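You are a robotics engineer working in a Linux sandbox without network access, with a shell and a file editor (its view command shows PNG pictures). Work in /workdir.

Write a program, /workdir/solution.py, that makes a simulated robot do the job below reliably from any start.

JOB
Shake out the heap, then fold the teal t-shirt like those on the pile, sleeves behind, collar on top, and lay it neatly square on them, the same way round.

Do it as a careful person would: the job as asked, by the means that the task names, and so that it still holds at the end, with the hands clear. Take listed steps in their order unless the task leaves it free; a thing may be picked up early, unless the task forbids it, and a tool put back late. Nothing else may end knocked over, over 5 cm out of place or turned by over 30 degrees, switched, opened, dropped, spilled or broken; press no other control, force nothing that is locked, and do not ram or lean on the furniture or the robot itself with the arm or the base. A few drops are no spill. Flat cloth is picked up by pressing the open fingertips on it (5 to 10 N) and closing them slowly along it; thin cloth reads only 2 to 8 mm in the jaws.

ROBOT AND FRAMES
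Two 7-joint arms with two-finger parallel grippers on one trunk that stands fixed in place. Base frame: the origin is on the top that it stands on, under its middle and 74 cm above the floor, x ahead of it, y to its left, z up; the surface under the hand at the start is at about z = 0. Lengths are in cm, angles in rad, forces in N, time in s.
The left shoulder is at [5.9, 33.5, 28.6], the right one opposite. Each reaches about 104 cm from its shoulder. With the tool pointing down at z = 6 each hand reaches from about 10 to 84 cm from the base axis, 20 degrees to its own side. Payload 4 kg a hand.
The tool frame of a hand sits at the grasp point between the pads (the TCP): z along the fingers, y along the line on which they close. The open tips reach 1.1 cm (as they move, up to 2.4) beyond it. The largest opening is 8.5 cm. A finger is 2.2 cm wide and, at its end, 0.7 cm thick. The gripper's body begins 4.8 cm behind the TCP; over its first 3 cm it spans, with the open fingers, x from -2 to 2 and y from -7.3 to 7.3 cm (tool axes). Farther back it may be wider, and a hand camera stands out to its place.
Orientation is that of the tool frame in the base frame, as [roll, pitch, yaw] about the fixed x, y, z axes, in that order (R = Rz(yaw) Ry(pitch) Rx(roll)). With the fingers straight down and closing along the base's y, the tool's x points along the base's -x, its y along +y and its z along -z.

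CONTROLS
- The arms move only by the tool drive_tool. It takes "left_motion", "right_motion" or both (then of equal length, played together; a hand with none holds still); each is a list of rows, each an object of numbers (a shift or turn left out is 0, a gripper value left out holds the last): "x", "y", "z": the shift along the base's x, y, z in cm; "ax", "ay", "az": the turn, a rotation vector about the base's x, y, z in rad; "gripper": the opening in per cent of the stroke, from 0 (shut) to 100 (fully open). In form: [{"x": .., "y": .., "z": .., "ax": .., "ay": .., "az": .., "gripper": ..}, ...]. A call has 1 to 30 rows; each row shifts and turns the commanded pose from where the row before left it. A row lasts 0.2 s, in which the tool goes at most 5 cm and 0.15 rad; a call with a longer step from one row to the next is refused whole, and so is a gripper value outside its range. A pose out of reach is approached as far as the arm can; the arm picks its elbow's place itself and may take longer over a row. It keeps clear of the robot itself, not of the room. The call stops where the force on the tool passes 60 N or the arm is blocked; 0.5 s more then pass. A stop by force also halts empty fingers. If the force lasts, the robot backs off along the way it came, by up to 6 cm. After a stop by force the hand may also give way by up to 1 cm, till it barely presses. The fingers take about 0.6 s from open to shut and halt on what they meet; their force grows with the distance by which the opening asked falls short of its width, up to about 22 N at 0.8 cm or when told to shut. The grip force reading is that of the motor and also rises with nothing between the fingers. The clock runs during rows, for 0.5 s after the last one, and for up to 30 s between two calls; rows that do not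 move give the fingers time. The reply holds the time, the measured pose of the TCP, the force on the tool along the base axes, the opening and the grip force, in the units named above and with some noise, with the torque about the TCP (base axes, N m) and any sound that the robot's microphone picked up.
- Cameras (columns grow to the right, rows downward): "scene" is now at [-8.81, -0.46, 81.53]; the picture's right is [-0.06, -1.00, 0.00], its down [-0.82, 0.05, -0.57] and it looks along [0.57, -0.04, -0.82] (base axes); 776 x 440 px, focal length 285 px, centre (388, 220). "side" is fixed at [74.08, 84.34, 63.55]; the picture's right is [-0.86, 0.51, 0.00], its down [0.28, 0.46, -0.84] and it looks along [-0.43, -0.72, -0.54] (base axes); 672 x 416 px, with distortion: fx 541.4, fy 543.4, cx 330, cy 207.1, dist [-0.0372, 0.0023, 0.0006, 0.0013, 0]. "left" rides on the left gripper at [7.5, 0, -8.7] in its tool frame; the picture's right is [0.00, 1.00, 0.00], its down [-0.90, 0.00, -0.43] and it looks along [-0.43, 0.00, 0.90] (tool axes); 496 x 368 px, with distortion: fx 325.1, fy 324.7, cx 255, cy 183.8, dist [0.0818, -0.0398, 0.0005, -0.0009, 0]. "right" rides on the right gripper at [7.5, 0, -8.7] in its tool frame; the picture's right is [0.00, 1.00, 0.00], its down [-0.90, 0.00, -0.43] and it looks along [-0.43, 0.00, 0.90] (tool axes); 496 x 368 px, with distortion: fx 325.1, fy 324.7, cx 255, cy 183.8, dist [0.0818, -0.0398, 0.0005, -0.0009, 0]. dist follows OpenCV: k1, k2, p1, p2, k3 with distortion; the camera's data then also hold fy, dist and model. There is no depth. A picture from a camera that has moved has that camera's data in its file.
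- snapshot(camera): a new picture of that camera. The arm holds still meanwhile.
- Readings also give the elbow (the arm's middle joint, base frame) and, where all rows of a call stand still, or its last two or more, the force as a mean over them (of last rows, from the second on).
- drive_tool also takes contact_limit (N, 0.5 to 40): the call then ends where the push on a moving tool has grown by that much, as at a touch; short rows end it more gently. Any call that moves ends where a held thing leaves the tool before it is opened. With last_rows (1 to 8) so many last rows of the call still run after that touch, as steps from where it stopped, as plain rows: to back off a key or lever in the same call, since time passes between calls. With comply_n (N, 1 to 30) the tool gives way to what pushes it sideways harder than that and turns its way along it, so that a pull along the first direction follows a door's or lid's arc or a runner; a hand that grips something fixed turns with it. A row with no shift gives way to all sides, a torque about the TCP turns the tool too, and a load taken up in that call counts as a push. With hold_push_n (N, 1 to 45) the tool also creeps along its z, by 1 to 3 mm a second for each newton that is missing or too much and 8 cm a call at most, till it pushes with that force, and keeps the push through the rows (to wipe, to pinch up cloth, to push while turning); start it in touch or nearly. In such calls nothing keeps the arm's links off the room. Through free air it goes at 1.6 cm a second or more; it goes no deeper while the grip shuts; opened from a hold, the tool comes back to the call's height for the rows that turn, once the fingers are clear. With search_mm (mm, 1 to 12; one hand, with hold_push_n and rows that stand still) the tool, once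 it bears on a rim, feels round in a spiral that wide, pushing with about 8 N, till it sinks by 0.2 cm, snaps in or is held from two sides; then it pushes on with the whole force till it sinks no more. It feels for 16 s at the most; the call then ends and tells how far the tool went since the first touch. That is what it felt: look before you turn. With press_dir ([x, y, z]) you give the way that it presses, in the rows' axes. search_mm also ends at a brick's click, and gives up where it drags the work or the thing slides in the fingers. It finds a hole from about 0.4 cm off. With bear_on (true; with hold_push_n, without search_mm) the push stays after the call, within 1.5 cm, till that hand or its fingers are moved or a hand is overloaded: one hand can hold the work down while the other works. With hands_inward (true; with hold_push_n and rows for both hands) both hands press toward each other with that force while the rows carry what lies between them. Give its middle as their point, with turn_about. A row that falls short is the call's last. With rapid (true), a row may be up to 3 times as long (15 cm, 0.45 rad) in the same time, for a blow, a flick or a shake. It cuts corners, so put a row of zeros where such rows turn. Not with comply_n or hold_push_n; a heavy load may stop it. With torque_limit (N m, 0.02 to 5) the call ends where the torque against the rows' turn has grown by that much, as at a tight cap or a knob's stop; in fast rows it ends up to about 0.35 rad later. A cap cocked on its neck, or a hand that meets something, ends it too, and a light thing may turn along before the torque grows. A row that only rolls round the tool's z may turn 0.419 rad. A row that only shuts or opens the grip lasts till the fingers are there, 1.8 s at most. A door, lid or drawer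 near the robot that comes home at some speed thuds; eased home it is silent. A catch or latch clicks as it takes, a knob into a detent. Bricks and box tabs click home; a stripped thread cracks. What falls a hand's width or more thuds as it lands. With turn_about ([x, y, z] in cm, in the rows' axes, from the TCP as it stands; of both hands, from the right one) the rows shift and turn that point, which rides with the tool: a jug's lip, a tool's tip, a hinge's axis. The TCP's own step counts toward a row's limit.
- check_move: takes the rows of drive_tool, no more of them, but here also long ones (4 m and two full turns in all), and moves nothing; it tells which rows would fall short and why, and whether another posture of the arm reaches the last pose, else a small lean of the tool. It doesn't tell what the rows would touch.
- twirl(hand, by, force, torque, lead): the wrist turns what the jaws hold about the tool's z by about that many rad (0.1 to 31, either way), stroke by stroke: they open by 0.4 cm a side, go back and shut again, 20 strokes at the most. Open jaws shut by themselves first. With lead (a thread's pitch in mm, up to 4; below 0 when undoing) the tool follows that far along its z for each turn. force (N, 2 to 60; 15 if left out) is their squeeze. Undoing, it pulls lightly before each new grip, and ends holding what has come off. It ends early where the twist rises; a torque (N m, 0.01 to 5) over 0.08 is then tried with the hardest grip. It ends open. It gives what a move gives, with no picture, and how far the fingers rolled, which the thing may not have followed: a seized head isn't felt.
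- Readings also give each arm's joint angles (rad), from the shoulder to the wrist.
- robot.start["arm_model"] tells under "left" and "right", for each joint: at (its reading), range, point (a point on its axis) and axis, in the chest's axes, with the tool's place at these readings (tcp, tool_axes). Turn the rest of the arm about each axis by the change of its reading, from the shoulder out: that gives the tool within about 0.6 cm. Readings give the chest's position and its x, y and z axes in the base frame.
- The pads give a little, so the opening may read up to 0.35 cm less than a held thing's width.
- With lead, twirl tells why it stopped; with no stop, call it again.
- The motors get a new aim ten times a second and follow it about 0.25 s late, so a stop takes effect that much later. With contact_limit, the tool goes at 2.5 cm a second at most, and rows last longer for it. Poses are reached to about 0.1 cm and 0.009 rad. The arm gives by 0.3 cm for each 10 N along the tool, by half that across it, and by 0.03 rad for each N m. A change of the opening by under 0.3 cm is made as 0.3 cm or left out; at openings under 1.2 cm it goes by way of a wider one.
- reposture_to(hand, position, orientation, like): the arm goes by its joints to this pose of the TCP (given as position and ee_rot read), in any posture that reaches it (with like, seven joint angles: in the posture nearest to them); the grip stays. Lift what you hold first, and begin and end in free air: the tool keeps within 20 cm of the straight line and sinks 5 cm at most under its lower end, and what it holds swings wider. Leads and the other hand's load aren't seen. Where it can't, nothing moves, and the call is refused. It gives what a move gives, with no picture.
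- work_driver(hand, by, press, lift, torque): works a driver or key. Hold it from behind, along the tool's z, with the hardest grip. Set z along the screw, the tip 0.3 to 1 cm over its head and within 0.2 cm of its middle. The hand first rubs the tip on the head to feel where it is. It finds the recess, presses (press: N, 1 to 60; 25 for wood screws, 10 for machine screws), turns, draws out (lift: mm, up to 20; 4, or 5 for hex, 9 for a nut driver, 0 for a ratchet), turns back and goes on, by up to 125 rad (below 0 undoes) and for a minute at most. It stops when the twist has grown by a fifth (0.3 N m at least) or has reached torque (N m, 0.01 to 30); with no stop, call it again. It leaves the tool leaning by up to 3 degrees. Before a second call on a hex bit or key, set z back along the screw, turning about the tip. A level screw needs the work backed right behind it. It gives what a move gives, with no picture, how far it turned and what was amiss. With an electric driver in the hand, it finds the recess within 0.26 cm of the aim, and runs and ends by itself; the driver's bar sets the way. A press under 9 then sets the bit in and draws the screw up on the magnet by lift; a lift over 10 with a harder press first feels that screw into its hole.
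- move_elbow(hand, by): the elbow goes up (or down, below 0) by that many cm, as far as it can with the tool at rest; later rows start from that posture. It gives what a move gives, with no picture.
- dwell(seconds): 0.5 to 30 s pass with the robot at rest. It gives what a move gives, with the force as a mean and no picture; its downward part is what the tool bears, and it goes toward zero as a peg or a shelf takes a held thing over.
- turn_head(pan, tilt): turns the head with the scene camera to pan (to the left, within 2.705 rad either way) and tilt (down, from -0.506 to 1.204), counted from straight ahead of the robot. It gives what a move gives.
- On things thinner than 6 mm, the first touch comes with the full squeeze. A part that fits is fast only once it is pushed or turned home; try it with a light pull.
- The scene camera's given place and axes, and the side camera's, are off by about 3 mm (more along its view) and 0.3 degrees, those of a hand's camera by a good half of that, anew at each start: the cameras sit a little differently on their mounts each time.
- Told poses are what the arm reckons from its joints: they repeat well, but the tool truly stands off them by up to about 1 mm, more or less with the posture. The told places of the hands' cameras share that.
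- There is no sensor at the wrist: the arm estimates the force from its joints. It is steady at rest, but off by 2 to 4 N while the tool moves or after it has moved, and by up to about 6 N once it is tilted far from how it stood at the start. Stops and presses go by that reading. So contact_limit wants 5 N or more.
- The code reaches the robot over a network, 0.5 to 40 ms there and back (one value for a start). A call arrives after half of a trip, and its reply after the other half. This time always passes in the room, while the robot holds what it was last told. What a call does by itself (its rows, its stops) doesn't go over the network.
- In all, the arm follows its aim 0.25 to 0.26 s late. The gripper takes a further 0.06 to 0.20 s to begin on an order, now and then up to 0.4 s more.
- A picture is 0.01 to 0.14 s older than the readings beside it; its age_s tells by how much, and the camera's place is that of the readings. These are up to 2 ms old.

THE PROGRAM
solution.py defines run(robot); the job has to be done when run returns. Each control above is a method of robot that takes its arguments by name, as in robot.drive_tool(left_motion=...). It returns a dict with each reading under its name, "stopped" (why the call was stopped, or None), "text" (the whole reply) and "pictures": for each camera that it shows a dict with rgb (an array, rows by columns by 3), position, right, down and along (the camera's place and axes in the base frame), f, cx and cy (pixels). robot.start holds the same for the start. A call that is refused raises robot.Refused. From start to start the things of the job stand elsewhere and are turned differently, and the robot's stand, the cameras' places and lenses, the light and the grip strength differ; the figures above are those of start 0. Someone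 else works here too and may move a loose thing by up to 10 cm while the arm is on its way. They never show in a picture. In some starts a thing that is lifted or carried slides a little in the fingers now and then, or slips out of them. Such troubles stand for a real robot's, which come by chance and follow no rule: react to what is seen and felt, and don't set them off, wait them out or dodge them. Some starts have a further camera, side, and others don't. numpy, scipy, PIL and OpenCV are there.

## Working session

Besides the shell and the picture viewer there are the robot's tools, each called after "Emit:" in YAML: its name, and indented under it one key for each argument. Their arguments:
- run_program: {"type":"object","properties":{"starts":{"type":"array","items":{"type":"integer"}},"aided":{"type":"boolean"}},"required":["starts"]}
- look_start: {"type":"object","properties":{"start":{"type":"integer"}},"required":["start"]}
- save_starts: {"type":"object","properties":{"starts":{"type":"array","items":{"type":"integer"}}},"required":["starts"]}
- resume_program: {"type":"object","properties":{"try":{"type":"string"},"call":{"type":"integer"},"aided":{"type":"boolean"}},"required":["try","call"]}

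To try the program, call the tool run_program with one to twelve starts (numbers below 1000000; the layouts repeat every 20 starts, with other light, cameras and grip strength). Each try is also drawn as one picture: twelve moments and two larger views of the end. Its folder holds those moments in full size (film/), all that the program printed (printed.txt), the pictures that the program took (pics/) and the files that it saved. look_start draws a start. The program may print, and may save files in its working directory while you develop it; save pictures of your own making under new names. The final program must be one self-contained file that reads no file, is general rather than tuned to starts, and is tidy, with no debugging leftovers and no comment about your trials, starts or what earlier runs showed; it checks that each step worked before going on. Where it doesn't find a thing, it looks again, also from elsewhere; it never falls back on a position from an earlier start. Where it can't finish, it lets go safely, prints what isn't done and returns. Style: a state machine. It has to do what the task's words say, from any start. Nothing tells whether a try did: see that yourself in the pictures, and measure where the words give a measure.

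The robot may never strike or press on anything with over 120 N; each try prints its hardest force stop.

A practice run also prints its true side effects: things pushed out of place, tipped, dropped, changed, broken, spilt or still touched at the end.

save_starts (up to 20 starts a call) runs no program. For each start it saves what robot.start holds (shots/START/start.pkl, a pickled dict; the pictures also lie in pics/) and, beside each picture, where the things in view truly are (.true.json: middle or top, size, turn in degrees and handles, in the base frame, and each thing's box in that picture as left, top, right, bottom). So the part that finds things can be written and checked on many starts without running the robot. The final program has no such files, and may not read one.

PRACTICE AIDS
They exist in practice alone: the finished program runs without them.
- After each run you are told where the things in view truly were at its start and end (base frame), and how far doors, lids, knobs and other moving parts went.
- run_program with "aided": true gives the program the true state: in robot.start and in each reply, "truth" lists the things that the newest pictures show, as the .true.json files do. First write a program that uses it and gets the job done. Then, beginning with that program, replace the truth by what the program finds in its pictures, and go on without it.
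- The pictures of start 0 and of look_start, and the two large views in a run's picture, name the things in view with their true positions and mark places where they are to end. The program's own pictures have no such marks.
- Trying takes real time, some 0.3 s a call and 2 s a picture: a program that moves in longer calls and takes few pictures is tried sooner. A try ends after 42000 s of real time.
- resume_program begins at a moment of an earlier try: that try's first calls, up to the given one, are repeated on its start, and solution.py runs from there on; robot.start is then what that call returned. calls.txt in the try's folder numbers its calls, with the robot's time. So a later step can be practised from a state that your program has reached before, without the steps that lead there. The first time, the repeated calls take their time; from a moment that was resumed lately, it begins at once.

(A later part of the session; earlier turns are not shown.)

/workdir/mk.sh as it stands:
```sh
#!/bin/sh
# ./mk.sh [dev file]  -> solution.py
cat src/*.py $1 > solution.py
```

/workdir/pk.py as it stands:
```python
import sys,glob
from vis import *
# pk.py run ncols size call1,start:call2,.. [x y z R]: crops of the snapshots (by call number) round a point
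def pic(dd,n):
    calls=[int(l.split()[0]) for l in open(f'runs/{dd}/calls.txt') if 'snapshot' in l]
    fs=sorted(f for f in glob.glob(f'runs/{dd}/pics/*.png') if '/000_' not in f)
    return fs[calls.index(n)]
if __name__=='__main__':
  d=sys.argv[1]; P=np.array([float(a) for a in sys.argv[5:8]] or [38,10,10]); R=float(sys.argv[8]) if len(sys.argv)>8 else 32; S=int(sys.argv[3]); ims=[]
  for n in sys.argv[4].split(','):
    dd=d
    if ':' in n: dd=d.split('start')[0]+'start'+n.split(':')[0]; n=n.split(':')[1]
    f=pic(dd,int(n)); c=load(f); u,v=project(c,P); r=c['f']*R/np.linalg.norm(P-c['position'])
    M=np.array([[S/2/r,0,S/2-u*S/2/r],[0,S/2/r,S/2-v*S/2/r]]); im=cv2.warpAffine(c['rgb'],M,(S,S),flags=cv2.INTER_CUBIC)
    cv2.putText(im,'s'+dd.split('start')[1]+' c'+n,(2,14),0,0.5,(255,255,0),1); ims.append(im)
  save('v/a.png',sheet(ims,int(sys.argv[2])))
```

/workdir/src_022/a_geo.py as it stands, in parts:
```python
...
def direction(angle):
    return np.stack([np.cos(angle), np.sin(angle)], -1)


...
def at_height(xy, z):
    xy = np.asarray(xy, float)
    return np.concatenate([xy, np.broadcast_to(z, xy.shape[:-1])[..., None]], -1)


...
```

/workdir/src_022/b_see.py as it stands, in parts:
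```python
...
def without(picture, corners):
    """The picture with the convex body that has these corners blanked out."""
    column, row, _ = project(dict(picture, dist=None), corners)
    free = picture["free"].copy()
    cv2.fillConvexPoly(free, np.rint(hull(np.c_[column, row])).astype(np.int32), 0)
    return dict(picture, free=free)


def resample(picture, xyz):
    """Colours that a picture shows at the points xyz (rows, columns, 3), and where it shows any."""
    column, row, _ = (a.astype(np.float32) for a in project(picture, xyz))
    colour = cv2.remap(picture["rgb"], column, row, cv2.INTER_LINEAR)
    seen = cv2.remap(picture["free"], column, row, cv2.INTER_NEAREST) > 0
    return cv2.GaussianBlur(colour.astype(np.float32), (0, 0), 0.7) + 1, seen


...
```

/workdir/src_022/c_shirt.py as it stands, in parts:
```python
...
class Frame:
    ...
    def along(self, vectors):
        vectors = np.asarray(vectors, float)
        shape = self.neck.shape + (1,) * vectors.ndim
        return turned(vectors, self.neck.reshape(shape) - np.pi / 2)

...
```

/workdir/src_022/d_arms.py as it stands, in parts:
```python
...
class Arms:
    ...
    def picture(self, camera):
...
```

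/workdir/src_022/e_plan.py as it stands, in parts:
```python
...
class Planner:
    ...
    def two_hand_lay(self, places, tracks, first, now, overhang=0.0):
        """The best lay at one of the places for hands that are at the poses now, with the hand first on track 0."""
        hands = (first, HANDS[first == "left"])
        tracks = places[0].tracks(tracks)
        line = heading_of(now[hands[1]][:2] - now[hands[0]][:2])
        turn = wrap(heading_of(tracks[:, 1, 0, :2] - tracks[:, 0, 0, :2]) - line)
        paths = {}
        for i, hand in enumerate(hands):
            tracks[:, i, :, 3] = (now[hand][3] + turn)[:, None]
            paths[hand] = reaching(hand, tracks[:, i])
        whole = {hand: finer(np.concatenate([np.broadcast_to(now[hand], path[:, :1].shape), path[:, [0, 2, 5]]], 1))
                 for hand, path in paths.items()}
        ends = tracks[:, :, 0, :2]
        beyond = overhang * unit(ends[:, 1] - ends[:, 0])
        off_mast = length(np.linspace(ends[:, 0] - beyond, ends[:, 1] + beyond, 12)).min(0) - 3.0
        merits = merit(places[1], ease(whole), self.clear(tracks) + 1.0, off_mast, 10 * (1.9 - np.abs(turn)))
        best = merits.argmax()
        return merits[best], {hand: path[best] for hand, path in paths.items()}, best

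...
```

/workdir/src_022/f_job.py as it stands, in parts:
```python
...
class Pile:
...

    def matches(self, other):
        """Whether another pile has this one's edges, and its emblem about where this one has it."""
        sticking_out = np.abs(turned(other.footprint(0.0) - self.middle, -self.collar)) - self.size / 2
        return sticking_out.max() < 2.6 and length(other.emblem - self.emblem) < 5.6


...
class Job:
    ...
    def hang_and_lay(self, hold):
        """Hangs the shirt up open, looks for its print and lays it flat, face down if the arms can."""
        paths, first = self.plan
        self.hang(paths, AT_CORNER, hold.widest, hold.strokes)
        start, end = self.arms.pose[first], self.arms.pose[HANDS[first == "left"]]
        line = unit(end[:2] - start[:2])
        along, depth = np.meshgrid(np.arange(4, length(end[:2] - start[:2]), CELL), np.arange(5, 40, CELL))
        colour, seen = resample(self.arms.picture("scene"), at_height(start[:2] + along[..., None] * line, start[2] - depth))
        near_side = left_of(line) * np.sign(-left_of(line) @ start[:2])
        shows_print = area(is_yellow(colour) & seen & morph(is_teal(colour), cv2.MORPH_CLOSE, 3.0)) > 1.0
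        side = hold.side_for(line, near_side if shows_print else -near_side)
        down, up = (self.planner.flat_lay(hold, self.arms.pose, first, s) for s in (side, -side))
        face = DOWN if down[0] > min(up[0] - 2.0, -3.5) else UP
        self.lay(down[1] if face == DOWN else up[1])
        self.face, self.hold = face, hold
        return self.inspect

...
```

View /workdir/v/a.png

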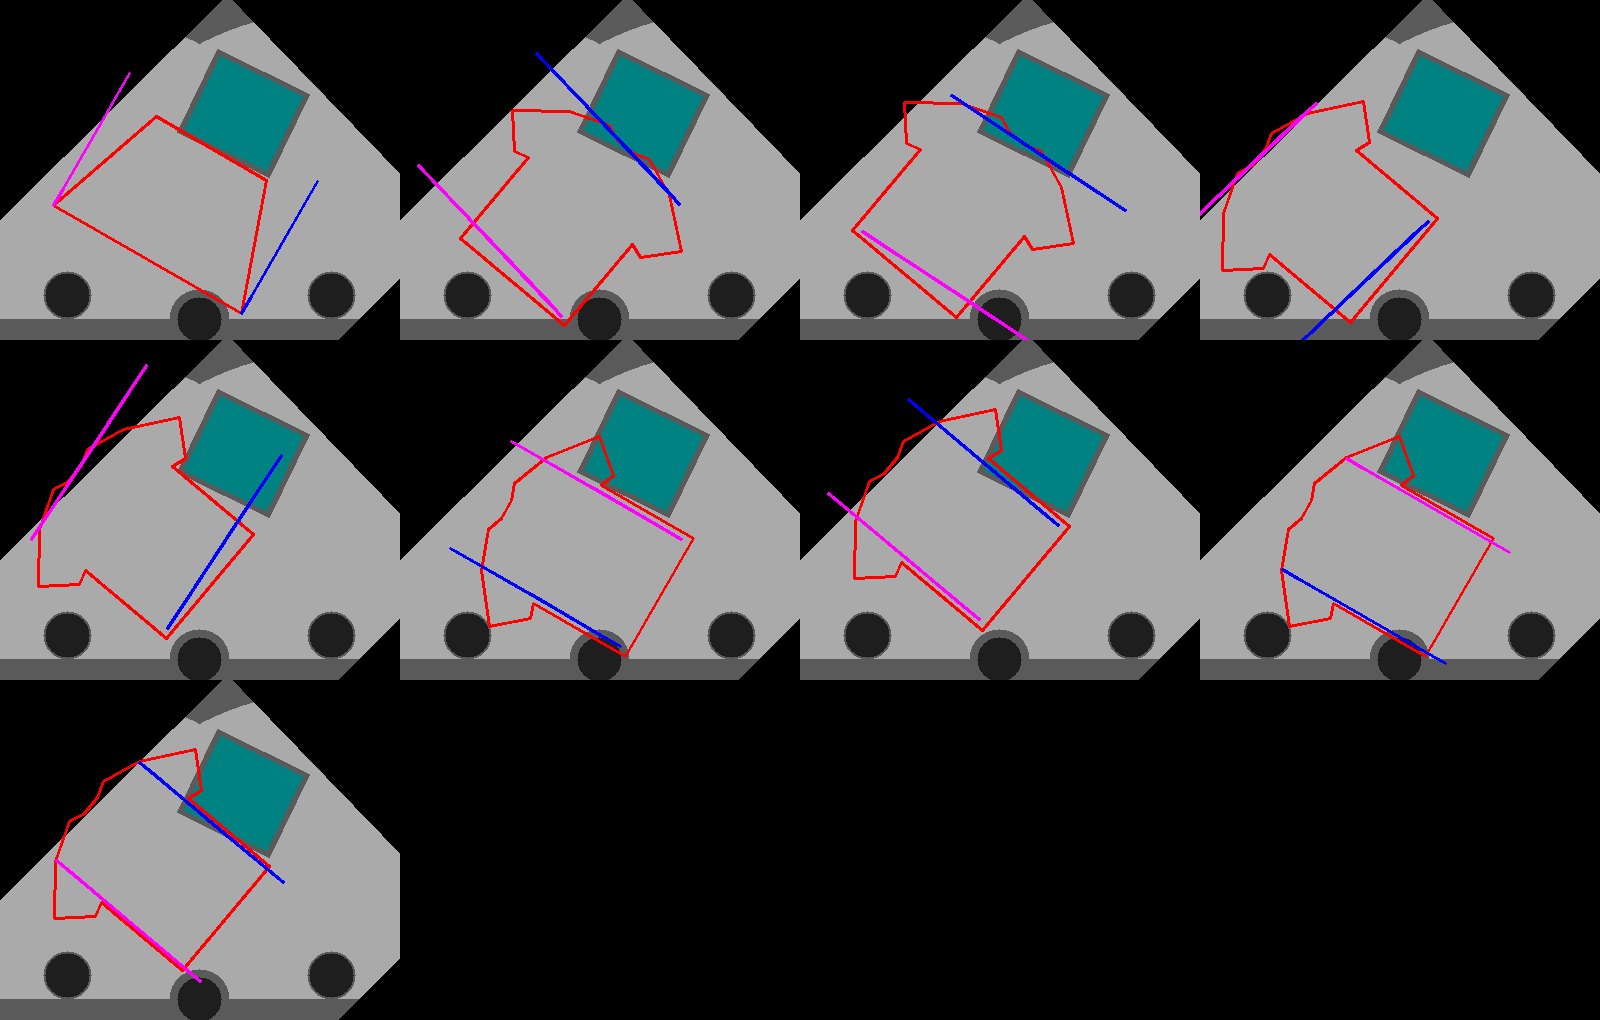

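```bash
cd /workdir && grep -n -B7 "fell short" runs/019_start26/log.txt | cut -c1-330 | grep -v snap | head -40; cat src/a_geo.py
```

```text
63-  56 4078s clk 107.9 drive 14 [] l[28.7, 33.2, 3.4] w0.51 F[-0.6, -2.0, 0.6] q3=-1.5 q7=0.5 r[5.6, -7.2, 3.4] w0.68 F[2.3, 2.5, -0.5] q3=-0.2 q7=-0.9 
64-  59 4174s clk 109.3 drive 7 [] l[29.5, 33.0, 4.2] w3.81 F[1.0, -0.1, 0.3] q3=-1.5 q7=0.5 r[5.4, -6.9, 3.7] w3.89 F[0.4, 0.5, 0.9] q3=-0.2 q7=-0.9 
65-      TEXT ["right hand out of reach, approached as far as the arm can: row 2 (row 2: the arm would meet the robot's body; short by 0.5 cm and 0.0 rad)"]
66-  60 4212s clk 110.1 drive 4 [] l[28.5, 32.5, 7.5] w3.81 F[1.0, -1.0, 1.3] q3=-1.6 q7=0.5 r[5.4, -6.8, 4.4] w3.89 F[0.3, 0.0, 0.0] q3=-0.2 q7=-0.9 
67-      TEXT ["right hand out of reach, approached as far as the arm can: row 1 (row 1: the arm would meet the robot's body; short by 3.1 cm and 0.0 rad)"]
68-  61 4266s clk 111.3 drive 3 [] l[28.2, 32.2, 11.1] w8.53 F[0.7, -0.7, 1.4] q3=-1.8 q7=0.6 r[5.5, -7.7, 4.2] w8.48 F[-1.2, -12.0, -3.6] q3=-0.2 q7=-0.9 
69-      TEXT ["right hand out of reach, approached as far as the arm can: row 1 (row 1: the arm would meet the robot's body; short by 4.6 cm and 0.0 rad)"]
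70:stretch: an arm fell short of its goal
--
140-  120 8472s clk 232.0 drive 5 ['rapid'] l[43.7, 25.9, 46.3] w0.43 F[0.3, -1.4, -0.4] q3=-0.2 q7=1.3 r[44.0, -26.1, 46.5] w0.43 F[-0.4, 1.7, 1.2] q3=-0.2 q7=1.4 
141-  lay -4.9 [15.0, 13.0] 150.0
142-  123 8544s clk 234.2 drive 7 [] l[60.7, 16.5, 40.4] w0.43 F[0.1, -0.8, 0.7] q3=-0.3 q7=1.7 r[35.1, -28.4, 40.3] w0.43 F[0.3, 1.6, 1.4] q3=-0.1 q7=0.9 
143-  126 8697s clk 237.9 drive 14 [] l[37.4, 30.0, 11.1] w0.41 F[0.0, -1.8, 1.0] q3=-0.3 q7=1.8 r[12.2, -15.3, 11.6] w0.43 F[1.2, 2.6, 1.4] q3=-1.2 q7=-0.8 
144-      TEXT ['right hand out of reach, approached as far as the arm can: row 10 (row 10: joint 4 at its end (1 is at the shoulder); short by 0.8 cm and 0.0 rad)']
145-  127 8810s clk 240.3 drive 5 [] l[33.6, 32.1, 8.1] w0.41 F[1.0, -1.5, 0.9] q3=-0.3 q7=1.8 r[10.1, -13.8, 10.1] w0.43 F[0.1, 0.5, 0.3] q3=-1.5 q7=-1.6 
146-      TEXT ['right hand out of reach, approached as far as the arm can: row 2 (row 2: joint 4 at its end (1 is at the shoulder); short by 2.9 cm and 0.017 rad)']
147:stretch: an arm fell short of its goal
--
256-  219 12518s clk 406.2 drive 8 ['rapid'] l[43.9, 21.6, 46.3] w0.84 F[-0.1, -0.7, -0.1] q3=0.3 q7=1.4 r[44.0, -21.7, 46.5] w0.43 F[0.0, -1.6, 1.8] q3=-1.5 q7=0.7 
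257-  222 12596s clk 408.7 drive 13 ['contac'] l[44.0, 25.0, 46.3] w0.84 F[0.0, -1.8, 1.3] q3=0.3 q7=1.4 r[44.0, -25.1, 46.5] w0.43 F[0.0, 2.9, -0.1] q3=-1.5 q7=0.8 stopped in row 9 (right hand): the force on the tool changed by as much as was asked; the commanded pose now lies on the row's line, as far along as the tool got
258-  223 12650s clk 410.5 drive 5 ['rapid'] l[44.0, 24.3, 46.3] w0.84 F[0.9, -1.2, -0.2] q3=0.3 q7=1.4 r[44.0, -24.4, 46.6] w0.43 F[0.2, 2.3, 1.9] q3=-1.5 q7=0.8 
259-  lay -5.2 [15.0, 13.0] 150.0
260-  226 12718s clk 413.2 drive 6 [] l[59.9, 15.2, 40.5] w0.84 F[-0.3, -0.9, 0.3] q3=0.2 q7=1.8 r[35.8, -27.1, 40.4] w0.43 F[0.8, 1.1, 0.2] q3=-1.7 q7=0.5 
261-  229 12866s clk 418.6 drive 14 [] l[29.3, 32.9, 4.8] w0.84 F[0.0, -1.0, 0.8] q3=-0.1 q7=1.8 r[2.9, -8.0, 3.3] w0.43 F[1.8, 1.1, 1.0] q3=-2.5 q7=0.6 
262-      TEXT ['left hand out of reach, approached as far as the arm can: row 14 (row 14: joint 4 at its end (1 is at the shoulder); short by 2.8 cm and 0.0 rad)']
263:stretch: an arm fell short of its goal
"""Shake out a crumpled t-shirt, fold it like those on the pile and lay it on them."""
import itertools
import re

import cv2
import numpy as np
from scipy.optimize import minimize
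from scipy.spatial.transform import Rotation

HANDS = ("left", "right")

# ---------------------------------------------------------------- geometry


def unit(v):
    v = np.asarray(v, float)
    return v / np.maximum(np.linalg.norm(v, axis=-1, keepdims=True), 1e-9)


def heading_of(v):
    v = np.asarray(v, float)
    return np.arctan2(v[..., 1], v[..., 0])


def direction(angle):
    return np.stack([np.cos(angle), np.sin(angle)], -1)


def left_of(v):
    v = np.asarray(v, float)
    return np.stack([-v[..., 1], v[..., 0]], -1)


def wrap(angle):
    return (angle + np.pi) % (2 * np.pi) - np.pi


def turned(points, angle):
    points = np.asarray(points, float)
    return points * np.cos(angle) + left_of(points) * np.sin(angle)


def at_height(xy, z):
    xy = np.asarray(xy, float)
    return np.concatenate([xy, np.broadcast_to(z, xy.shape[:-1])[..., None]], -1)


def length(v):
    return np.linalg.norm(v, axis=-1)


# ---------------------------------------------------------------- arm model
# A hand's pose is [x, y, z, heading, lean_x, lean_y]: the place of the shut fingertips, with the
# tool pointing down and its camera towards the heading, then turned by the level rotation lean.

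SHOULDER = {"left": np.array([6.0, 33.0, 28.6]), "right": np.array([6.0, -33.0, 28.6])}
UPPER_ARM, FOREARM, WRIST_TO_TIP, TCP_TO_TIP = 42.1, 31.4, 33.8, 2.4
CAMERA_ON_HAND, CAMERA_TILT = np.array([7.5, 0.0, -11.1]), 0.445
MAST = np.array([[0.0, 0, 3, 6.5], [2.0, 0, 9, 5.5]]
                + [[-3 - z / 12, 0, z, 4.5] for z in range(14, 71, 7)])


def poses(xy, z, heading=0.0, lean=(0.0, 0.0)):
    xy, lean = np.asarray(xy, float), np.asarray(lean, float)
    columns = np.broadcast_arrays(xy[..., 0], xy[..., 1], z, heading, lean[..., 0], lean[..., 1])
    return np.stack(columns, -1).astype(float)


def shifted(pose, xy=(0.0, 0.0), z=0.0):
    return pose + poses(xy, z)


def lean_towards(xy, angle):
    """The lean that swings the fingers by angle towards the level direction xy."""
    return -left_of(unit(xy)) * np.asarray(angle)[..., None]


def pointing(lean):
    """Where the fingers point at a lean."""
    angle = length(lean)
    return at_height(left_of(unit(lean)) * np.sin(angle)[..., None], -np.cos(angle))


def tool_axes(pose):
    """Rotation matrices of the tool for poses (..., 6)."""
    flat = pose.reshape(-1, 6)
    c, s = np.cos(flat[:, 3]), np.sin(flat[:, 3])
    zero = np.zeros_like(c)
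    down = np.stack([c, s, zero, s, -c, zero, zero, zero, zero - 1], -1).reshape(-1, 3, 3)
    lean = Rotation.from_rotvec(at_height(flat[:, 4:], 0.0)).as_matrix()
    return (lean @ down).reshape(pose.shape[:-1] + (3, 3))


def azimuth(hand, pose):
    return heading_of(pose[..., :2] - SHOULDER[hand][:2])


def elbow_for(hand, wrist):
    """The elbow's highest place for a place of the wrist."""
    shoulder = SHOULDER[hand]
    line = unit(wrist - shoulder)
    span = np.clip(length(wrist - shoulder), 12, UPPER_ARM + FOREARM - 0.1)[..., None]
    along = (span ** 2 + UPPER_ARM ** 2 - FOREARM ** 2) / (2 * span)
    upward = unit(np.array([0, 0, 1.0]) - line * line[..., 2:])
    return shoulder + line * along + upward * np.sqrt(np.maximum(UPPER_ARM ** 2 - along ** 2, 0))


def reaching(hand, pose):
    """Poses in the air lean outward as far as their height and distance demand."""
    extra = np.linspace(0, 1.4, 21)
    leans = pose[..., None, 4:] + lean_towards(direction(azimuth(hand, pose))[..., None, :], extra)
    fingers = pointing(leans)
    wrist = pose[..., None, :3] - WRIST_TO_TIP * fingers
    straight = np.sum(unit(wrist - elbow_for(hand, wrist)) * fingers, -1)
    excess = np.maximum(length(wrist - SHOULDER[hand]) - 70.0, 30 * (np.cos(1.86) - straight))
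    choice = np.minimum(np.maximum(excess, 0).argmin(-1), np.select([pose[..., 2] > 5, pose[..., 2] > 0.7], [20, 4], 0))
    lean = np.take_along_axis(leans, choice[..., None, None], -2)[..., 0, :]
    return np.concatenate([pose[..., :4], lean], -1)


def in_reach(hand, pose):
    """The pose, moved towards or from the shoulder where the arm would be stretched or folded up."""
    wrist = pose[..., :3] - WRIST_TO_TIP * pointing(pose[..., 4:]) - SHOULDER[hand]
    near, far = (np.sqrt(np.maximum(span ** 2 - wrist[..., 2] ** 2, 0)) for span in (25.5, 72.0))
    out = length(wrist[..., :2])
    return pose + poses(unit(wrist[..., :2]) * (np.clip(out, near, far) - out)[..., None], 0.0)


def finer(path):
    """A path (..., n, 6) with the middles of its stretches added."""
    return np.concatenate([path[..., :1, :], np.stack([(path[..., :-1, :] + path[..., 1:, :]) / 2, path[..., 1:, :]],
                                                      -2).reshape(path.shape[:-2] + (-1, 6))], -2)


def arm_spheres(hand, pose, elbow=None):
    """Spheres (..., n, 4) that cover an arm."""
    shoulder, tip, axes = SHOULDER[hand], pose[..., :3], tool_axes(pose)
    wrist = tip - WRIST_TO_TIP * axes[..., 2]
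    elbow = elbow_for(hand, wrist) if elbow is None else elbow
    parts = [(np.broadcast_to(shoulder * [1, 1, f], tip.shape), 5.2) for f in (0.1, 0.4, 0.7, 1.0)]
    parts += [(shoulder + (elbow - shoulder) * f, 5.2) for f in (0.17, 0.34, 0.5, 0.67, 0.84, 1.0)]
    parts += [(elbow + (wrist - elbow) * f, 4.8) for f in (0.2, 0.4, 0.6, 0.8, 1.0)]
    for x, z, radius in ((0, -27.5, 4.6), (0, -21.5, 4.4), (0, -15.5, 4.2), (0, -9.5, 4.0),
                         (0, -3.5, 2.2), (7.5, -12, 2.8), (5.0, -18.5, 3.6)):
        parts.append((tip + axes[..., 0] * x + axes[..., 2] * z, radius))
    return np.stack([at_height(centre, radius) for centre, radius in parts], -2)


def gap_between(a, b):
    a3, b3 = a[..., :3], b[..., :3]
    square = (np.sum(a3 ** 2, -1)[..., :, None] + np.sum(b3 ** 2, -1)[..., None, :]
              - 2 * a3 @ np.swapaxes(b3, -1, -2))
    return (np.sqrt(np.maximum(square, 0)) - a[..., :, None, 3] - b[..., None, :, 3]).min((-1, -2))


def ease(paths):
    """Least margin, in cm, to the limits of reach, joints and robot along paths {hand: (..., n, 6)}."""
    margins, bodies = [], []
    for hand, path in paths.items():
        axes = tool_axes(path)
        wrist = path[..., :3] - WRIST_TO_TIP * axes[..., 2]
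        elbow = elbow_for(hand, wrist)
        span = length(wrist - SHOULDER[hand])
        fore = np.einsum("...i,...ij->...j", unit(wrist - elbow), axes)
        bend, roll = np.arccos(np.clip(fore[..., 2], -1, 1)), heading_of(fore)
        body = arm_spheres(hand, path, elbow)
        bodies.append(body)
        out = np.minimum(length(wrist[..., :2] - SHOULDER[hand][:2]), length(path[..., :2] - SHOULDER[hand][:2]))
        margins += [span - 24.6, 2 * (72.5 - span), 25 * (2.0 - bend), out - 17.0,
                    15 * (2.95 - np.abs(np.unwrap(roll, axis=-1))),
                    gap_between(body[..., 4:, :], MAST), gap_between(body[..., 15:, :], body[..., :4, :]) - 1]
    if len(bodies) == 2:
        margins.append(gap_between(*bodies) - 2)
    return np.min(np.broadcast_arrays(*margins), axis=(0, -1))


def each_way(tracks, first):
    """The margins and the paths by hand of the ways to run two tracks (..., 2, n, 6), the first with the hand first.

    A track's heading runs along the cloth, so each camera may face either way."""
    hands = (first, HANDS[first == "left"])
    base = [reaching(hand, tracks[..., i, :, :]) for i, hand in enumerate(hands)]
    for flips in itertools.product((0.0, np.pi), repeat=2):
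        paths = {hand: path + poses((0, 0), 0, flip) for hand, path, flip in zip(hands, base, flips)}
        margin = ease(paths)
        for hand, path in paths.items():
            margin = margin - 0.1 * np.abs(wrap(path[..., 3] - azimuth(hand, path))).max(-1)
        yield margin, paths


def best_margin(tracks, firsts=HANDS):
    return np.max([margin for first in firsts for margin, _ in each_way(tracks, first)], axis=0)


def both_hands(tracks, first):
    return max(each_way(tracks, first), key=lambda way: way[0])
```

```bash
cd /workdir && python3 vs.py 019 26 shake,stretch,spread,let_go 5 0.6 && grep -n "lay \|first \|fits\|flat?\|STATE s" runs/019_start26/log.txt | cut -c1-150
```

```text
12
2:STATE survey
19:STATE shake
35:STATE shake
51:STATE stretch
61:  lay -5.4 [17.0, 13.0] 150.0
81:  fits ['c4.12 o0.78 e48', 'c4.68 o0.76 e52'] [28.8, 3.2] -113.1
82:  fits ['c0.51 o0.93 e47', 'c0.68 o0.92 e9', 'c2.02 o0.85 e36', 'c2.02 o0.82 e48'] [26.5, -1.1] -115.3
83:STATE stretch
84:STATE shake
100:STATE shake
116:STATE shake
133:STATE stretch
141:  lay -4.9 [15.0, 13.0] 150.0
162:  fits ['c9.06 o0.59 e31', 'c9.98 o0.55 e41'] [29.6, 6.3] 11.8
163:  fits ['c1.14 o0.87 e10', 'c1.33 o0.87 e11', 'c2.09 o0.81 e32', 'c2.10 o0.80 e40'] [23.2, 15.2] 16.6
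164:STATE spread
173:  first r side -1 -2.5
174:  first r side 1 -3.8
175:  lay -2.5 [33.0, 15.0] 50.0
190:  fits ['c4.27 o0.79 e17', 'c4.56 o0.77 e47'] [33.7, 16.1] 38.9
191:  fits ['c1.58 o0.87 e9', 'c1.65 o0.88 e11', 'c1.69 o0.88 e12', 'c1.94 o0.85 e40'] [33.7, 13.1] 35.0
192:STATE spread
201:  first r side -1 -2.9
202:  first r side 1 -4.8
203:  lay -2.9 [33.0, 15.0] 50.0
217:  fits ['c2.23 o0.87 e13', 'c4.23 o0.78 e48'] [32.4, 15.0] 41.6
218:STATE shake
234:STATE stretch
235:STATE shake
251:STATE stretch
259:  lay -5.2 [15.0, 13.0] 150.0
277:  fits ['c7.67 o0.63 e46', 'c8.59 o0.62 e33'] [27.1, 3.8] 26.7
278:  fits ['c0.57 o0.91 e9', 'c0.65 o0.91 e10', 'c1.40 o0.85 e31', 'c1.41 o0.86 e33'] [20.2, 13.3] -69.8
```

View /workdir/v/a.png

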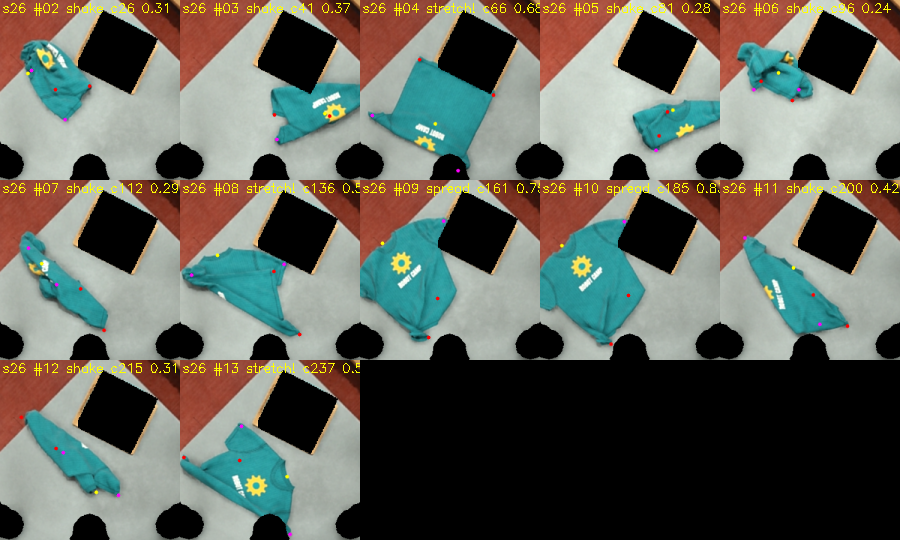

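```bash
cd /workdir && sed -n '164,181p;192,208p' runs/019_start26/log.txt | cut -c1-210; ls runs/019_start26/pics | sed -n '1,400p' | tr '\n' ' ' | cut -c1-100; cat t23.py
```

```text
STATE spread
  hang ease -0.7
  137 8940s clk 256.6 drive 12 ['rapid'] l[39.0, -5.5, 3.1] w3.75 F[-0.1, -0.2, 2.7] q3=0.4 q7=-0.7 r[11.4, -10.3, 3.0] w3.75 F[-0.2, -0.9, 1.3] q3=-0.4 q7=-0.6 
  138 snap scene [[10.6, -12.3, 0.6], [36.8, -1.7, 1.2], [35.3, 32.5, 0.9], [39.9, -5.8, 0.7]] neck [43.5, 21.9, 0.2] open 0.5 top 5.1
  139 9341s clk 267.4 drive 16 ['hold_p', 'press_'] l[39.0, -5.5, 2.6] w0.19 F[0.1, 0.7, 6.7] q3=0.4 q7=-0.7 r[11.4, -10.3, 2.6] w0.43 F[-0.1, 1.1, 5.7] q3=-0.3 q7=-0.7 
  140 9508s clk 271.8 drive 10 ['rapid'] l[43.4, 16.3, 56.2] w0.19 F[0.0, 0.3, 1.0] q3=0.9 q7=-1.8 r[43.4, -16.3, 56.4] w0.41 F[1.1, 0.1, 0.6] q3=-1.7 q7=0.7 
  143 9599s clk 274.4 drive 10 ['contac'] l[43.4, 21.3, 56.1] w0.19 F[0.3, -3.5, 0.3] q3=0.9 q7=-1.8 r[43.3, -21.2, 56.4] w0.41 F[-0.8, 4.4, 1.6] q3=-1.7 q7=0.9 
  144 9656s clk 276.2 drive 5 ['rapid'] l[43.4, 20.1, 56.1] w0.19 F[1.5, -1.7, -0.2] q3=1.0 q7=-1.8 r[43.3, -20.0, 56.4] w0.41 F[-0.1, 2.4, 0.7] q3=-1.6 q7=0.8 
  147 snap scene [[43.7, -21.4, 54.3], [38.2, -11.4, 30.4], [42.4, 2.5, 7.3], [44.0, 21.3, 53.9]] neck [41.1, 17.1, 27.5] open 0.12 top 55.6
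  first r side -1 -2.5
  first r side 1 -3.8
  lay -2.5 [33.0, 15.0] 50.0
  148 9736s clk 278.8 drive 9 [] l[71.6, 13.3, 53.6] w0.19 F[0.1, 1.2, 0.6] q3=0.8 q7=-1.0 r[50.6, -20.4, 54.4] w0.41 F[1.0, 1.6, 0.2] q3=-1.3 q7=0.4 
  151 9911s clk 283.2 drive 18 [] l[29.6, 41.6, 3.2] w0.19 F[1.1, -0.8, 1.0] q3=0.4 q7=0.3 r[7.9, 8.5, 3.5] w0.41 F[0.6, 1.4, 1.3] q3=-0.8 q7=-1.3 
  154 9980s clk 285.9 drive 7 [] l[27.8, 40.4, 18.2] w8.53 F[0.2, -0.2, 2.0] q3=1.1 q7=-0.7 r[8.1, 10.7, 18.6] w8.53 F[1.1, -0.8, 0.5] q3=-1.0 q7=-1.1 
  155 snap right [[9.3, 8.8, 0.6], [25.7, 5.0, 0.2], [57.9, 2.5, 1.2], [30.1, 42.0, 1.7]] neck [48.6, 28.2, -1.1] open 0.75 top 4.4
  156 snap left [[9.3, 8.8, 0.6], [25.7, 5.0, 0.2], [57.9, 2.5, 1.2], [30.1, 42.0, 1.7]] neck [48.6, 28.2, -1.1] open 0.75 top 4.4
STATE inspect
STATE spread
  hang ease 1.2
  162 10055s clk 299.1 drive 13 ['rapid'] l[30.2, 40.3, 3.1] w3.75 F[0.4, 1.7, 1.6] q3=0.0 q7=-0.3 r[9.6, 13.8, 3.2] w3.75 F[1.2, 0.7, 1.2] q3=-0.7 q7=-1.4 
  163 snap scene [[9.0, 8.8, 0.2], [25.7, 5.0, 0.2], [57.9, 2.5, 1.2], [29.9, 42.3, 0.8]] neck [48.6, 28.2, -1.1] open 0.75 top 4.4
  164 10240s clk 303.9 drive 16 ['hold_p', 'press_'] l[30.2, 40.2, 2.6] w0.41 F[0.3, -1.0, 6.6] q3=0.0 q7=-0.3 r[9.5, 13.9, 2.7] w0.68 F[0.9, -1.2, 8.1] q3=-0.7 q7=-1.4 
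  165 10489s clk 307.9 drive 10 ['rapid'] l[43.4, 18.1, 56.3] w0.41 F[0.4, -0.2, 0.9] q3=-0.1 q7=-2.0 r[43.4, -18.1, 56.3] w0.68 F[-0.6, 1.4, 0.8] q3=-1.6 q7=0.8 
  168 10555s clk 309.7 drive 7 ['contac'] l[43.3, 19.5, 56.4] w0.41 F[1.6, -3.9, 1.3] q3=-0.1 q7=-1.9 r[43.3, -19.5, 56.3] w0.68 F[-0.3, 5.6, 0.9] q3=-1.6 q7=0.8 stopped in row 6 (left hand): the force on the t
  169 10620s clk 311.5 drive 5 ['rapid'] l[43.4, 18.4, 56.3] w0.41 F[0.2, 0.0, 0.7] q3=-0.1 q7=-1.9 r[43.5, -18.5, 56.3] w0.68 F[-0.2, 2.4, 0.1] q3=-1.6 q7=0.8 
  172 snap scene [[46.0, -21.5, 53.5], [38.8, -16.9, 29.7], [43.5, 2.7, 9.1], [43.9, 19.2, 54.4]] neck [43.9, 17.7, 31.1] open 0.1 top 56.6
  first r side -1 -2.9
  first r side 1 -4.8
  lay -2.9 [33.0, 15.0] 50.0
  173 10729s clk 314.5 drive 7 [] l[70.7, 12.0, 53.9] w0.41 F[-0.2, 1.6, -0.3] q3=-0.1 q7=-1.4 r[51.7, -19.0, 54.2] w0.65 F[0.4, 1.6, 0.4] q3=-1.3 q7=0.4 
  176 10841s clk 318.8 drive 18 [] l[28.7, 40.2, 3.3] w0.41 F[1.2, -0.7, 0.6] q3=-0.0 q7=-0.9 r[8.9, 9.8, 3.4] w0.65 F[2.6, 1.6, 1.9] q3=-0.8 q7=-1.3 
  179 10903s clk 322.4 drive 7 [] l[27.0, 39.1, 18.3] w8.53 F[-0.2, -0.3, 1.8] q3=-0.2 q7=-0.7 r[9.2, 12.0, 18.4] w8.53 F[1.1, 1.2, -0.1] q3=-1.0 q7=-1.1 
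  180 snap right [[6.5, 7.9, 2.2], [26.9, 0.5, 0.2], [57.6, 2.4, 0.9], [25.1, 42.7, 1.0]] neck [47.7, 28.4, -1.0] open 0.83 top 4.6
  181 snap left [[6.5, 7.9, 2.2], [26.9, 0.5, 0.2], [57.6, 2.4, 0.9], [25.1, 42.7, 1.0]] neck [47.7, 28.4, -1.0] open 0.83 top 4.6
000_left.json 000_left.png 000_right.json 000_right.png 000_scene.json 000_scene.png 000_side.json 0
import sys
from vis import *
from pk import pic
ims=[]
for a in sys.argv[2:]:
    dd,ns=a.split(':'); dd=dd.replace('s','_start')
    for n in ns.split(','):
        c=load(pic(dd,int(n))); im=c['rgb']; s=368/im.shape[0]; im=cv2.resize(im,None,fx=s,fy=s); w=im.shape[1]; im=np.ascontiguousarray(im[:,(w-496)//2:(w-496)//2+496])
        cv2.putText(im,f'{dd} c{n}',(2,14),0,0.5,(255,255,0),1); ims.append(im)
save('v/a.png',sheet(ims,int(sys.argv[1])))
```

```bash
cd /workdir && python3 t23.py 3 019s26:147,172,150 && echo ok
```

```text
ok
```

View /workdir/v/a.png

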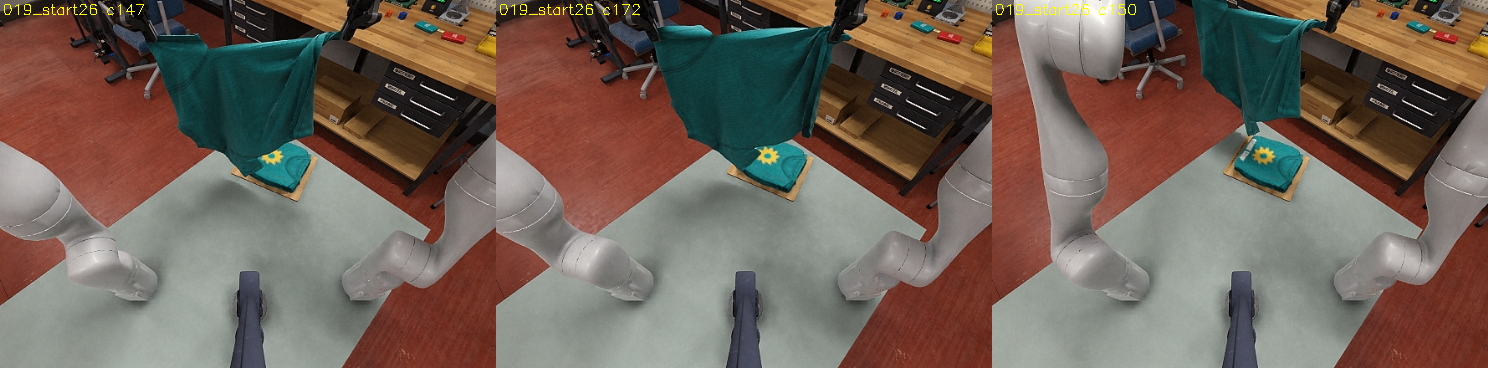

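```bash
cd /workdir && cat src/b_see.py | sed -n 1,110p; cat t3.py
```

```text
# ---------------------------------------------------------------- seeing
# Pictures are laid flat onto a map of the table: index [i, j] is the place ORIGIN + CELL * (i, j).

CELL = 0.25
ORIGIN = np.array([-15.0, -75.0])
MAP_SHAPE = (440, 600)
PLACES = ORIGIN + CELL * np.moveaxis(np.indices(MAP_SHAPE), 0, -1)


def to_map(xy):
    return (np.asarray(xy, float) - ORIGIN) / CELL


def sample(layer, xy):
    index = np.clip(np.rint(to_map(xy)).astype(int), 0, np.array(MAP_SHAPE) - 1)
    return layer[index[..., 0], index[..., 1]]


def filled(polygon):
    mask = np.zeros(MAP_SHAPE, np.uint8)
    cv2.fillPoly(mask, [np.rint(to_map(polygon)[:, ::-1] * 16).astype(np.int32)], 1, shift=4)
    return mask > 0


def disc(radius):
    size = 2 * int(round(radius / CELL)) + 1
    return cv2.getStructuringElement(cv2.MORPH_ELLIPSE, (size, size))


def morph(mask, operation, radius):
    return cv2.morphologyEx(mask.astype(np.uint8), operation, disc(radius)) > 0


def signed_distance(mask):
    """Distance in cm from the mask's edge, positive inside."""
    inside = mask.astype(np.uint8)
    distance = [cv2.distanceTransform(m, cv2.DIST_L2, 5) for m in (inside, 1 - inside)]
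    return CELL * np.where(mask, distance[0] - 0.5, 0.5 - distance[1])


def blobs(mask, least_area):
    """The connected parts of a mask with their holes filled, largest first."""
    contours, _ = cv2.findContours(mask.astype(np.uint8), cv2.RETR_EXTERNAL, cv2.CHAIN_APPROX_NONE)
    parts = []
    for contour in sorted(contours, key=cv2.contourArea, reverse=True):
        if cv2.contourArea(contour) * CELL ** 2 >= least_area:
            parts.append(cv2.drawContours(np.zeros(mask.shape, np.uint8), [contour], 0, 1, -1) > 0)
    return parts


def outline(mask):
    contours, _ = cv2.findContours(mask.astype(np.uint8), cv2.RETR_EXTERNAL, cv2.CHAIN_APPROX_NONE)
    return ORIGIN + CELL * np.concatenate(contours)[:, 0, ::-1]


def hull(points):
    return cv2.convexHull(np.asarray(points, np.float32))[:, 0].astype(float)


def area(mask):
    return np.count_nonzero(mask) * CELL ** 2


def project(picture, xyz):
    """Column, row and depth of points in a picture."""
    offset = np.asarray(xyz, float) - picture["position"]
    depth = offset @ np.asarray(picture["along"])
    ahead = np.maximum(depth, 1.0)
    x, y = offset @ np.asarray(picture["right"]) / ahead, offset @ np.asarray(picture["down"]) / ahead
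    lost = depth < 1.0
    if picture.get("dist") is not None:
        k1, k2, p1, p2, k3 = picture["dist"]
        r2 = x * x + y * y
        lost = lost | (r2 > 1.4)
        gain = 1 + r2 * (k1 + r2 * (k2 + r2 * k3))
        x, y = (x * gain + 2 * p1 * x * y + p2 * (r2 + 2 * x * x),
                y * gain + p1 * (r2 + 2 * y * y) + 2 * p2 * x * y)
    column = picture["cx"] + picture["f"] * x
    row = picture["cy"] + picture.get("fy", picture["f"]) * y
    return np.where(lost, -1e3, column), np.where(lost, -1e3, row), depth


def unblocked(picture, spheres, on_hand):
    """The pixels of a picture that neither the spheres nor a hand camera's open fingers hide."""
    free = np.ones(picture["rgb"].shape[:2], np.uint8)
    pinhole = dict(picture, dist=None)
    for sphere in spheres:
        sight = sphere[:3] - picture["position"]
        across = unit(np.cross(sight, picture["right"]))
        turn = np.linspace(0, 2 * np.pi, 12, endpoint=False)[:, None]
        rim = sphere[:3] + 1.15 * sphere[3] * (np.cos(turn) * across
                                               + np.sin(turn) * unit(np.cross(sight, across)))
        column, row, depth = project(pinhole, rim)
        if depth.min() > 8:
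            cv2.fillConvexPoly(free, np.rint(np.c_[column, row]).astype(np.int32), 0)
    if on_hand:
        row, column = np.indices(free.shape)
        free[(row > picture["cy"] + 0.11 * picture["f"])
             & (np.abs(column - picture["cx"]) > 0.29 * picture["f"])] = 0
    free[:2] = free[-2:] = free[:, :2] = free[:, -2:] = 0
    return free


def without(picture, corners):
    """The picture with the convex body that has these corners blanked out."""
    column, row, _ = project(dict(picture, dist=None), corners)
    free = picture["free"].copy()
    cv2.fillConvexPoly(free, np.rint(hull(np.c_[column, row])).astype(np.int32), 0)
import runpy,json,sys,numpy as np,os,time
os.system('./mk.sh'); globals().update({k:v for k,v in runpy.run_path('solution.py').items() if not k.startswith('__')})
def planner(i):
    T=json.load(open(f'shots/{i}/pics/000_scene.true.json'))['things']
    pile=Pile(np.array(T[1]['centre'][:2]),np.radians(T[1]['yaw']+90),np.array([22.9,20.4]),4.3,None)
    table=np.array([[81,-7],[23,-63],[-65,26],[-7,82.]]) if i==6 else np.array([[83,10],[-5,-78],[-65,-18],[23,70.]])
    return Planner(filled(table),pile),pile
if __name__=='__main__':
  for i in (3,0):
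    t=time.time(); P,pile=planner(i); print('start',i,round(time.time()-t,1),'s',len(P.flat_merit),'best flat',P.flat_merit.max().round(1))
    for first in HANDS:
        for side in (1,-1):
            out=[]
            for hl in (90,-90):
                for hr in (90,-90):
                    now={'left':reaching('left',poses((44,16),56,np.radians(hl))),'right':reaching('right',poses((44,-16),56,np.radians(hr)))}
                    m,paths,b=P.two_hand_lay(P.flats,spreading_tracks(side),P.flat_merit,first,now)
                    out.append(f'{m:5.1f} {np.degrees(P.flats.neck[b]):3.0f} {P.flats.middle[b]}')
            print(first,side,' | '.join(out))
```

```bash
cd /workdir && python3 - <<'E'
import re
p='src/f_job.py'; s=open(p).read()
s=s.replace('''    def matches(self, other):''','''    def emblem_patch(self):
        return at_height(self.emblem + 6.0 * direction(np.arange(8) * np.pi / 4), self.top)

    def matches(self, other):''')
s=s.replace('''        colour, seen = resample(self.arms.picture("scene"), at_height(start[:2] + along[..., None] * line, start[2] - depth))
''','''        picture = without(self.arms.picture("scene"), self.pile.emblem_patch())
        colour, seen = resample(picture, at_height(start[:2] + along[..., None] * line, start[2] - depth))
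''')
open(p,'w').write(s)
E
python3 t18.py 6 | cut -c1-330; sed -i 's/merits = merit(places\[1\], ease(whole), self.clear/margin = ease(whole)\n        margin += np.minimum(margin, 0.0)\n        merits = merit(places[1], margin, self.clear/' src/e_plan.py; echo; python3 t18.py 6 | cut -c1-330
```

```text
sheet -4.7 [15. 13.] 150 place -4.1 room -1.0 clear 14.5 ends [[[61.0, 17.0], [28.0, 36.0]], [[34.0, -29.0], [2.0, -10.0]]] {'rnear': [27.2, 3.6, -0.7], 'rout': [11.6, 1.0, 6.1], 'rmast': [25.3, 20.9, -1.8], 'lnear': [43.5, 21.2, -1.0]}
S left 1 -4.2 [27.  7.] 320 place -3.4 room -5.1 clear 0.9 ends [[[39.0, 45.0], [1.0, 9.0]], [[67.0, 16.0], [29.0, -20.0]]] {'lnear': [38.3, 7.9, 0.4], 'lout': [10.7, -1.8, 7.2], 'lmast': [25.4, 25.4, -1.4]}
S left -1 -6.2 [29.  9.] 320 place -3.7 room -4.6 clear 1.3 ends [[[-7.0, -9.0], [22.0, 34.0]], [[27.0, -31.0], [56.0, 12.0]]] {'lnear': [41.1, 11.1, -7.3], 'lout': [17.5, 4.2, -0.8], 'lmast': [-3.1, 9.3, 26.9], 'rout': [-5.0, 24.6, 50.2]}
S right 1 -3.5 [27. 19.] 50 place -1.5 room -2.9 clear 10.3 ends [[[18.0, 59.0], [54.0, 21.0]], [[-11.0, 31.0], [25.0, -7.0]]] {'rmast': [-1.9, 5.1, 14.3], 'arms': [-2.6, 6.4, 24.3]}
S right -1 -2.4 [33. 15.] 50 place -1.9 room -4.3 clear 18.2 ends [[[73.0, 13.0], [30.0, 42.0]], [[51.0, -21.0], [8.0, 8.0]]] {'rmast': [25.6, 23.8, 0.5]}
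H left 1 -7.1 [27.  5.] 60 place -6.2 room -5.6 clear 1.1 ends [[[55.0, 22.0], [30.0, -21.0]], [[28.0, 37.0], [3.0, -5.0]]] {'rmast': [14.4, 11.4, -4.0], 'arms': [-3.6, -4.3, 7.7]}
H left -1 -5.4 [35. 11.] 50 place -5.1 room -3.4 clear -0.3 ends [[[41.0, 43.0], [10.0, 5.0]], [[65.0, 23.0], [34.0, -15.0]]] {'lmast': [25.6, 25.4, 0.1]}
N left 1 -7.1 [27.  5.] 60 place -6.2 room -5.6 clear 0.2 ends [[[27.0, -27.0], [50.0, 13.0]], [[-1.0, -11.0], [23.0, 29.0]]] {'arms': [9.5, 1.1, -4.7]}
N left -1 -5.3 [35. 11.] 50 place -5.1 room -3.4 clear 5.7 ends [[[5.0, -0.0], [35.0, 36.0]], [[29.0, -21.0], [59.0, 15.0]]] {}
F1 6.8 clear 0.1 {}
F2 -3.2 clear 8.6 {'lmast': [-1.1, 2.8, 5.1], 'arms': [-2.9, -0.1, 0.5]}
F3 1.0 clear 7.2 {}
stack -0.7 {'arms': [1.4, 1.4, 1.4, 1.4, 1.4, 1.4, -0.5, 1.4, 1.4, 1.4, 1.4, 1.4, 1.4, 1.4]}

sheet -5.1 [17. 13.] 150 place -4.8 room -2.4 clear 12.5 ends [[[63.0, 17.0], [30.0, 36.0]], [[36.0, -29.0], [4.0, -10.0]]] {'rnear': [28.4, 4.6, -1.0], 'rmast': [25.4, 22.1, -0.6], 'lnear': [45.0, 23.0, 0.9]}
S left 1 -4.9 [27.  7.] 320 place -3.4 room -5.1 clear 0.9 ends [[[39.0, 45.0], [1.0, 9.0]], [[67.0, 16.0], [29.0, -20.0]]] {'lnear': [38.3, 7.9, 0.4], 'lout': [10.7, -1.8, 7.2], 'lmast': [25.4, 25.4, -1.4]}
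S left -1 -10.9 [29.  9.] 320 place -3.7 room -4.6 clear 1.3 ends [[[-7.0, -9.0], [22.0, 34.0]], [[27.0, -31.0], [56.0, 12.0]]] {'lnear': [41.1, 11.1, -7.3], 'lout': [17.5, 4.2, -0.8], 'lmast': [-3.1, 9.3, 26.9], 'rout': [-5.0, 24.6, 50.2]}
S right 1 -4.9 [27. 21.] 60 place -3.8 room -4.6 clear 7.4 ends [[[12.0, 58.0], [53.0, 27.0]], [[-13.0, 26.0], [29.0, -5.0]]] {'rmast': [-1.4, 6.1, 18.2], 'lout': [-0.3, 10.7, 30.7], 'arms': [-0.3, 7.2, 24.3]}
S right -1 -2.4 [33. 15.] 50 place -1.9 room -4.3 clear 18.2 ends [[[73.0, 13.0], [30.0, 42.0]], [[51.0, -21.0], [8.0, 8.0]]] {'rmast': [25.6, 23.8, 0.5]}
H left 1 -8.2 [27.  5.] 65 place -6.9 room -3.9 clear -0.2 ends [[[53.0, 24.0], [32.0, -20.0]], [[25.0, 37.0], [4.0, -7.0]]] {'rmast': [13.5, 11.0, -1.8], 'arms': [-3.3, -2.7, 8.8]}
H left -1 -5.4 [33. 13.] 45 place -5.3 room -4.0 clear 3.9 ends [[[42.0, 44.0], [8.0, 9.0]], [[64.0, 22.0], [29.0, -12.0]]] {'lnear': [37.8, 9.0, -0.1]}
N left 1 -8.9 [31. 15.] 130 place -8.8 room -7.9 clear 15.7 ends [[[61.0, 4.0], [31.0, 40.0]], [[37.0, -17.0], [7.0, 19.0]]] {'arms': [14.7, 15.7, 0.8]}
N left -1 -5.3 [35. 11.] 50 place -5.1 room -3.4 clear 5.7 ends [[[5.0, -0.0], [35.0, 36.0]], [[29.0, -21.0], [59.0, 15.0]]] {}
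F1 6.8 clear 0.1 {}
F2 -3.2 clear 8.6 {'lmast': [-1.1, 2.8, 5.1], 'arms': [-2.9, -0.1, 0.5]}
F3 1.0 clear 7.2 {}
stack -0.7 {'arms': [1.4, 1.4, 1.4, 1.4, 1.4, 1.4, -0.5, 1.4, 1.4, 1.4, 1.4, 1.4, 1.4, 1.4]}
```

```bash
cd /workdir && ./mk.sh dev.py && timeout 500 python3 mock.py 3 1 2>&1 | tail -3 | cut -c1-300; ./mk.sh dev.py; rm -rf src_022; cp -r src src_022; grep -n "^REAL\|^VARIANTS" solution.py
```

```text
1746:VARIANTS={}
1747:REAL=12500
```

```bash
cd /workdir && tail -2 runs/mock_3_1/log.txt | cut -c1-400; grep -c Traceback runs/mock_3_1/log.txt; ls -la runs/mock_3_1/log.txt
```

```text
  418 snap scene [[35.8, 51.6, 0.3], [25.3, 36.1, 5.2], [35.3, 45.3, 5.2], [26.1, 31.9, 5.2]] neck [33.7, 32.6, 5.3] open 0 top 0
END survey inspect shake inspect stretch inspect shake inspect stretch inspect shake inspect stretch inspect spread inspect loosen inspect smooth inspect loosen inspect spread inspect smooth inspect loosen inspect smooth inspect fold_first_side fold_second_side fold_half stack check_stack
0
-rw-r--r-- 1 agent agent 48976 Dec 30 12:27 runs/mock_3_1/log.txt
```

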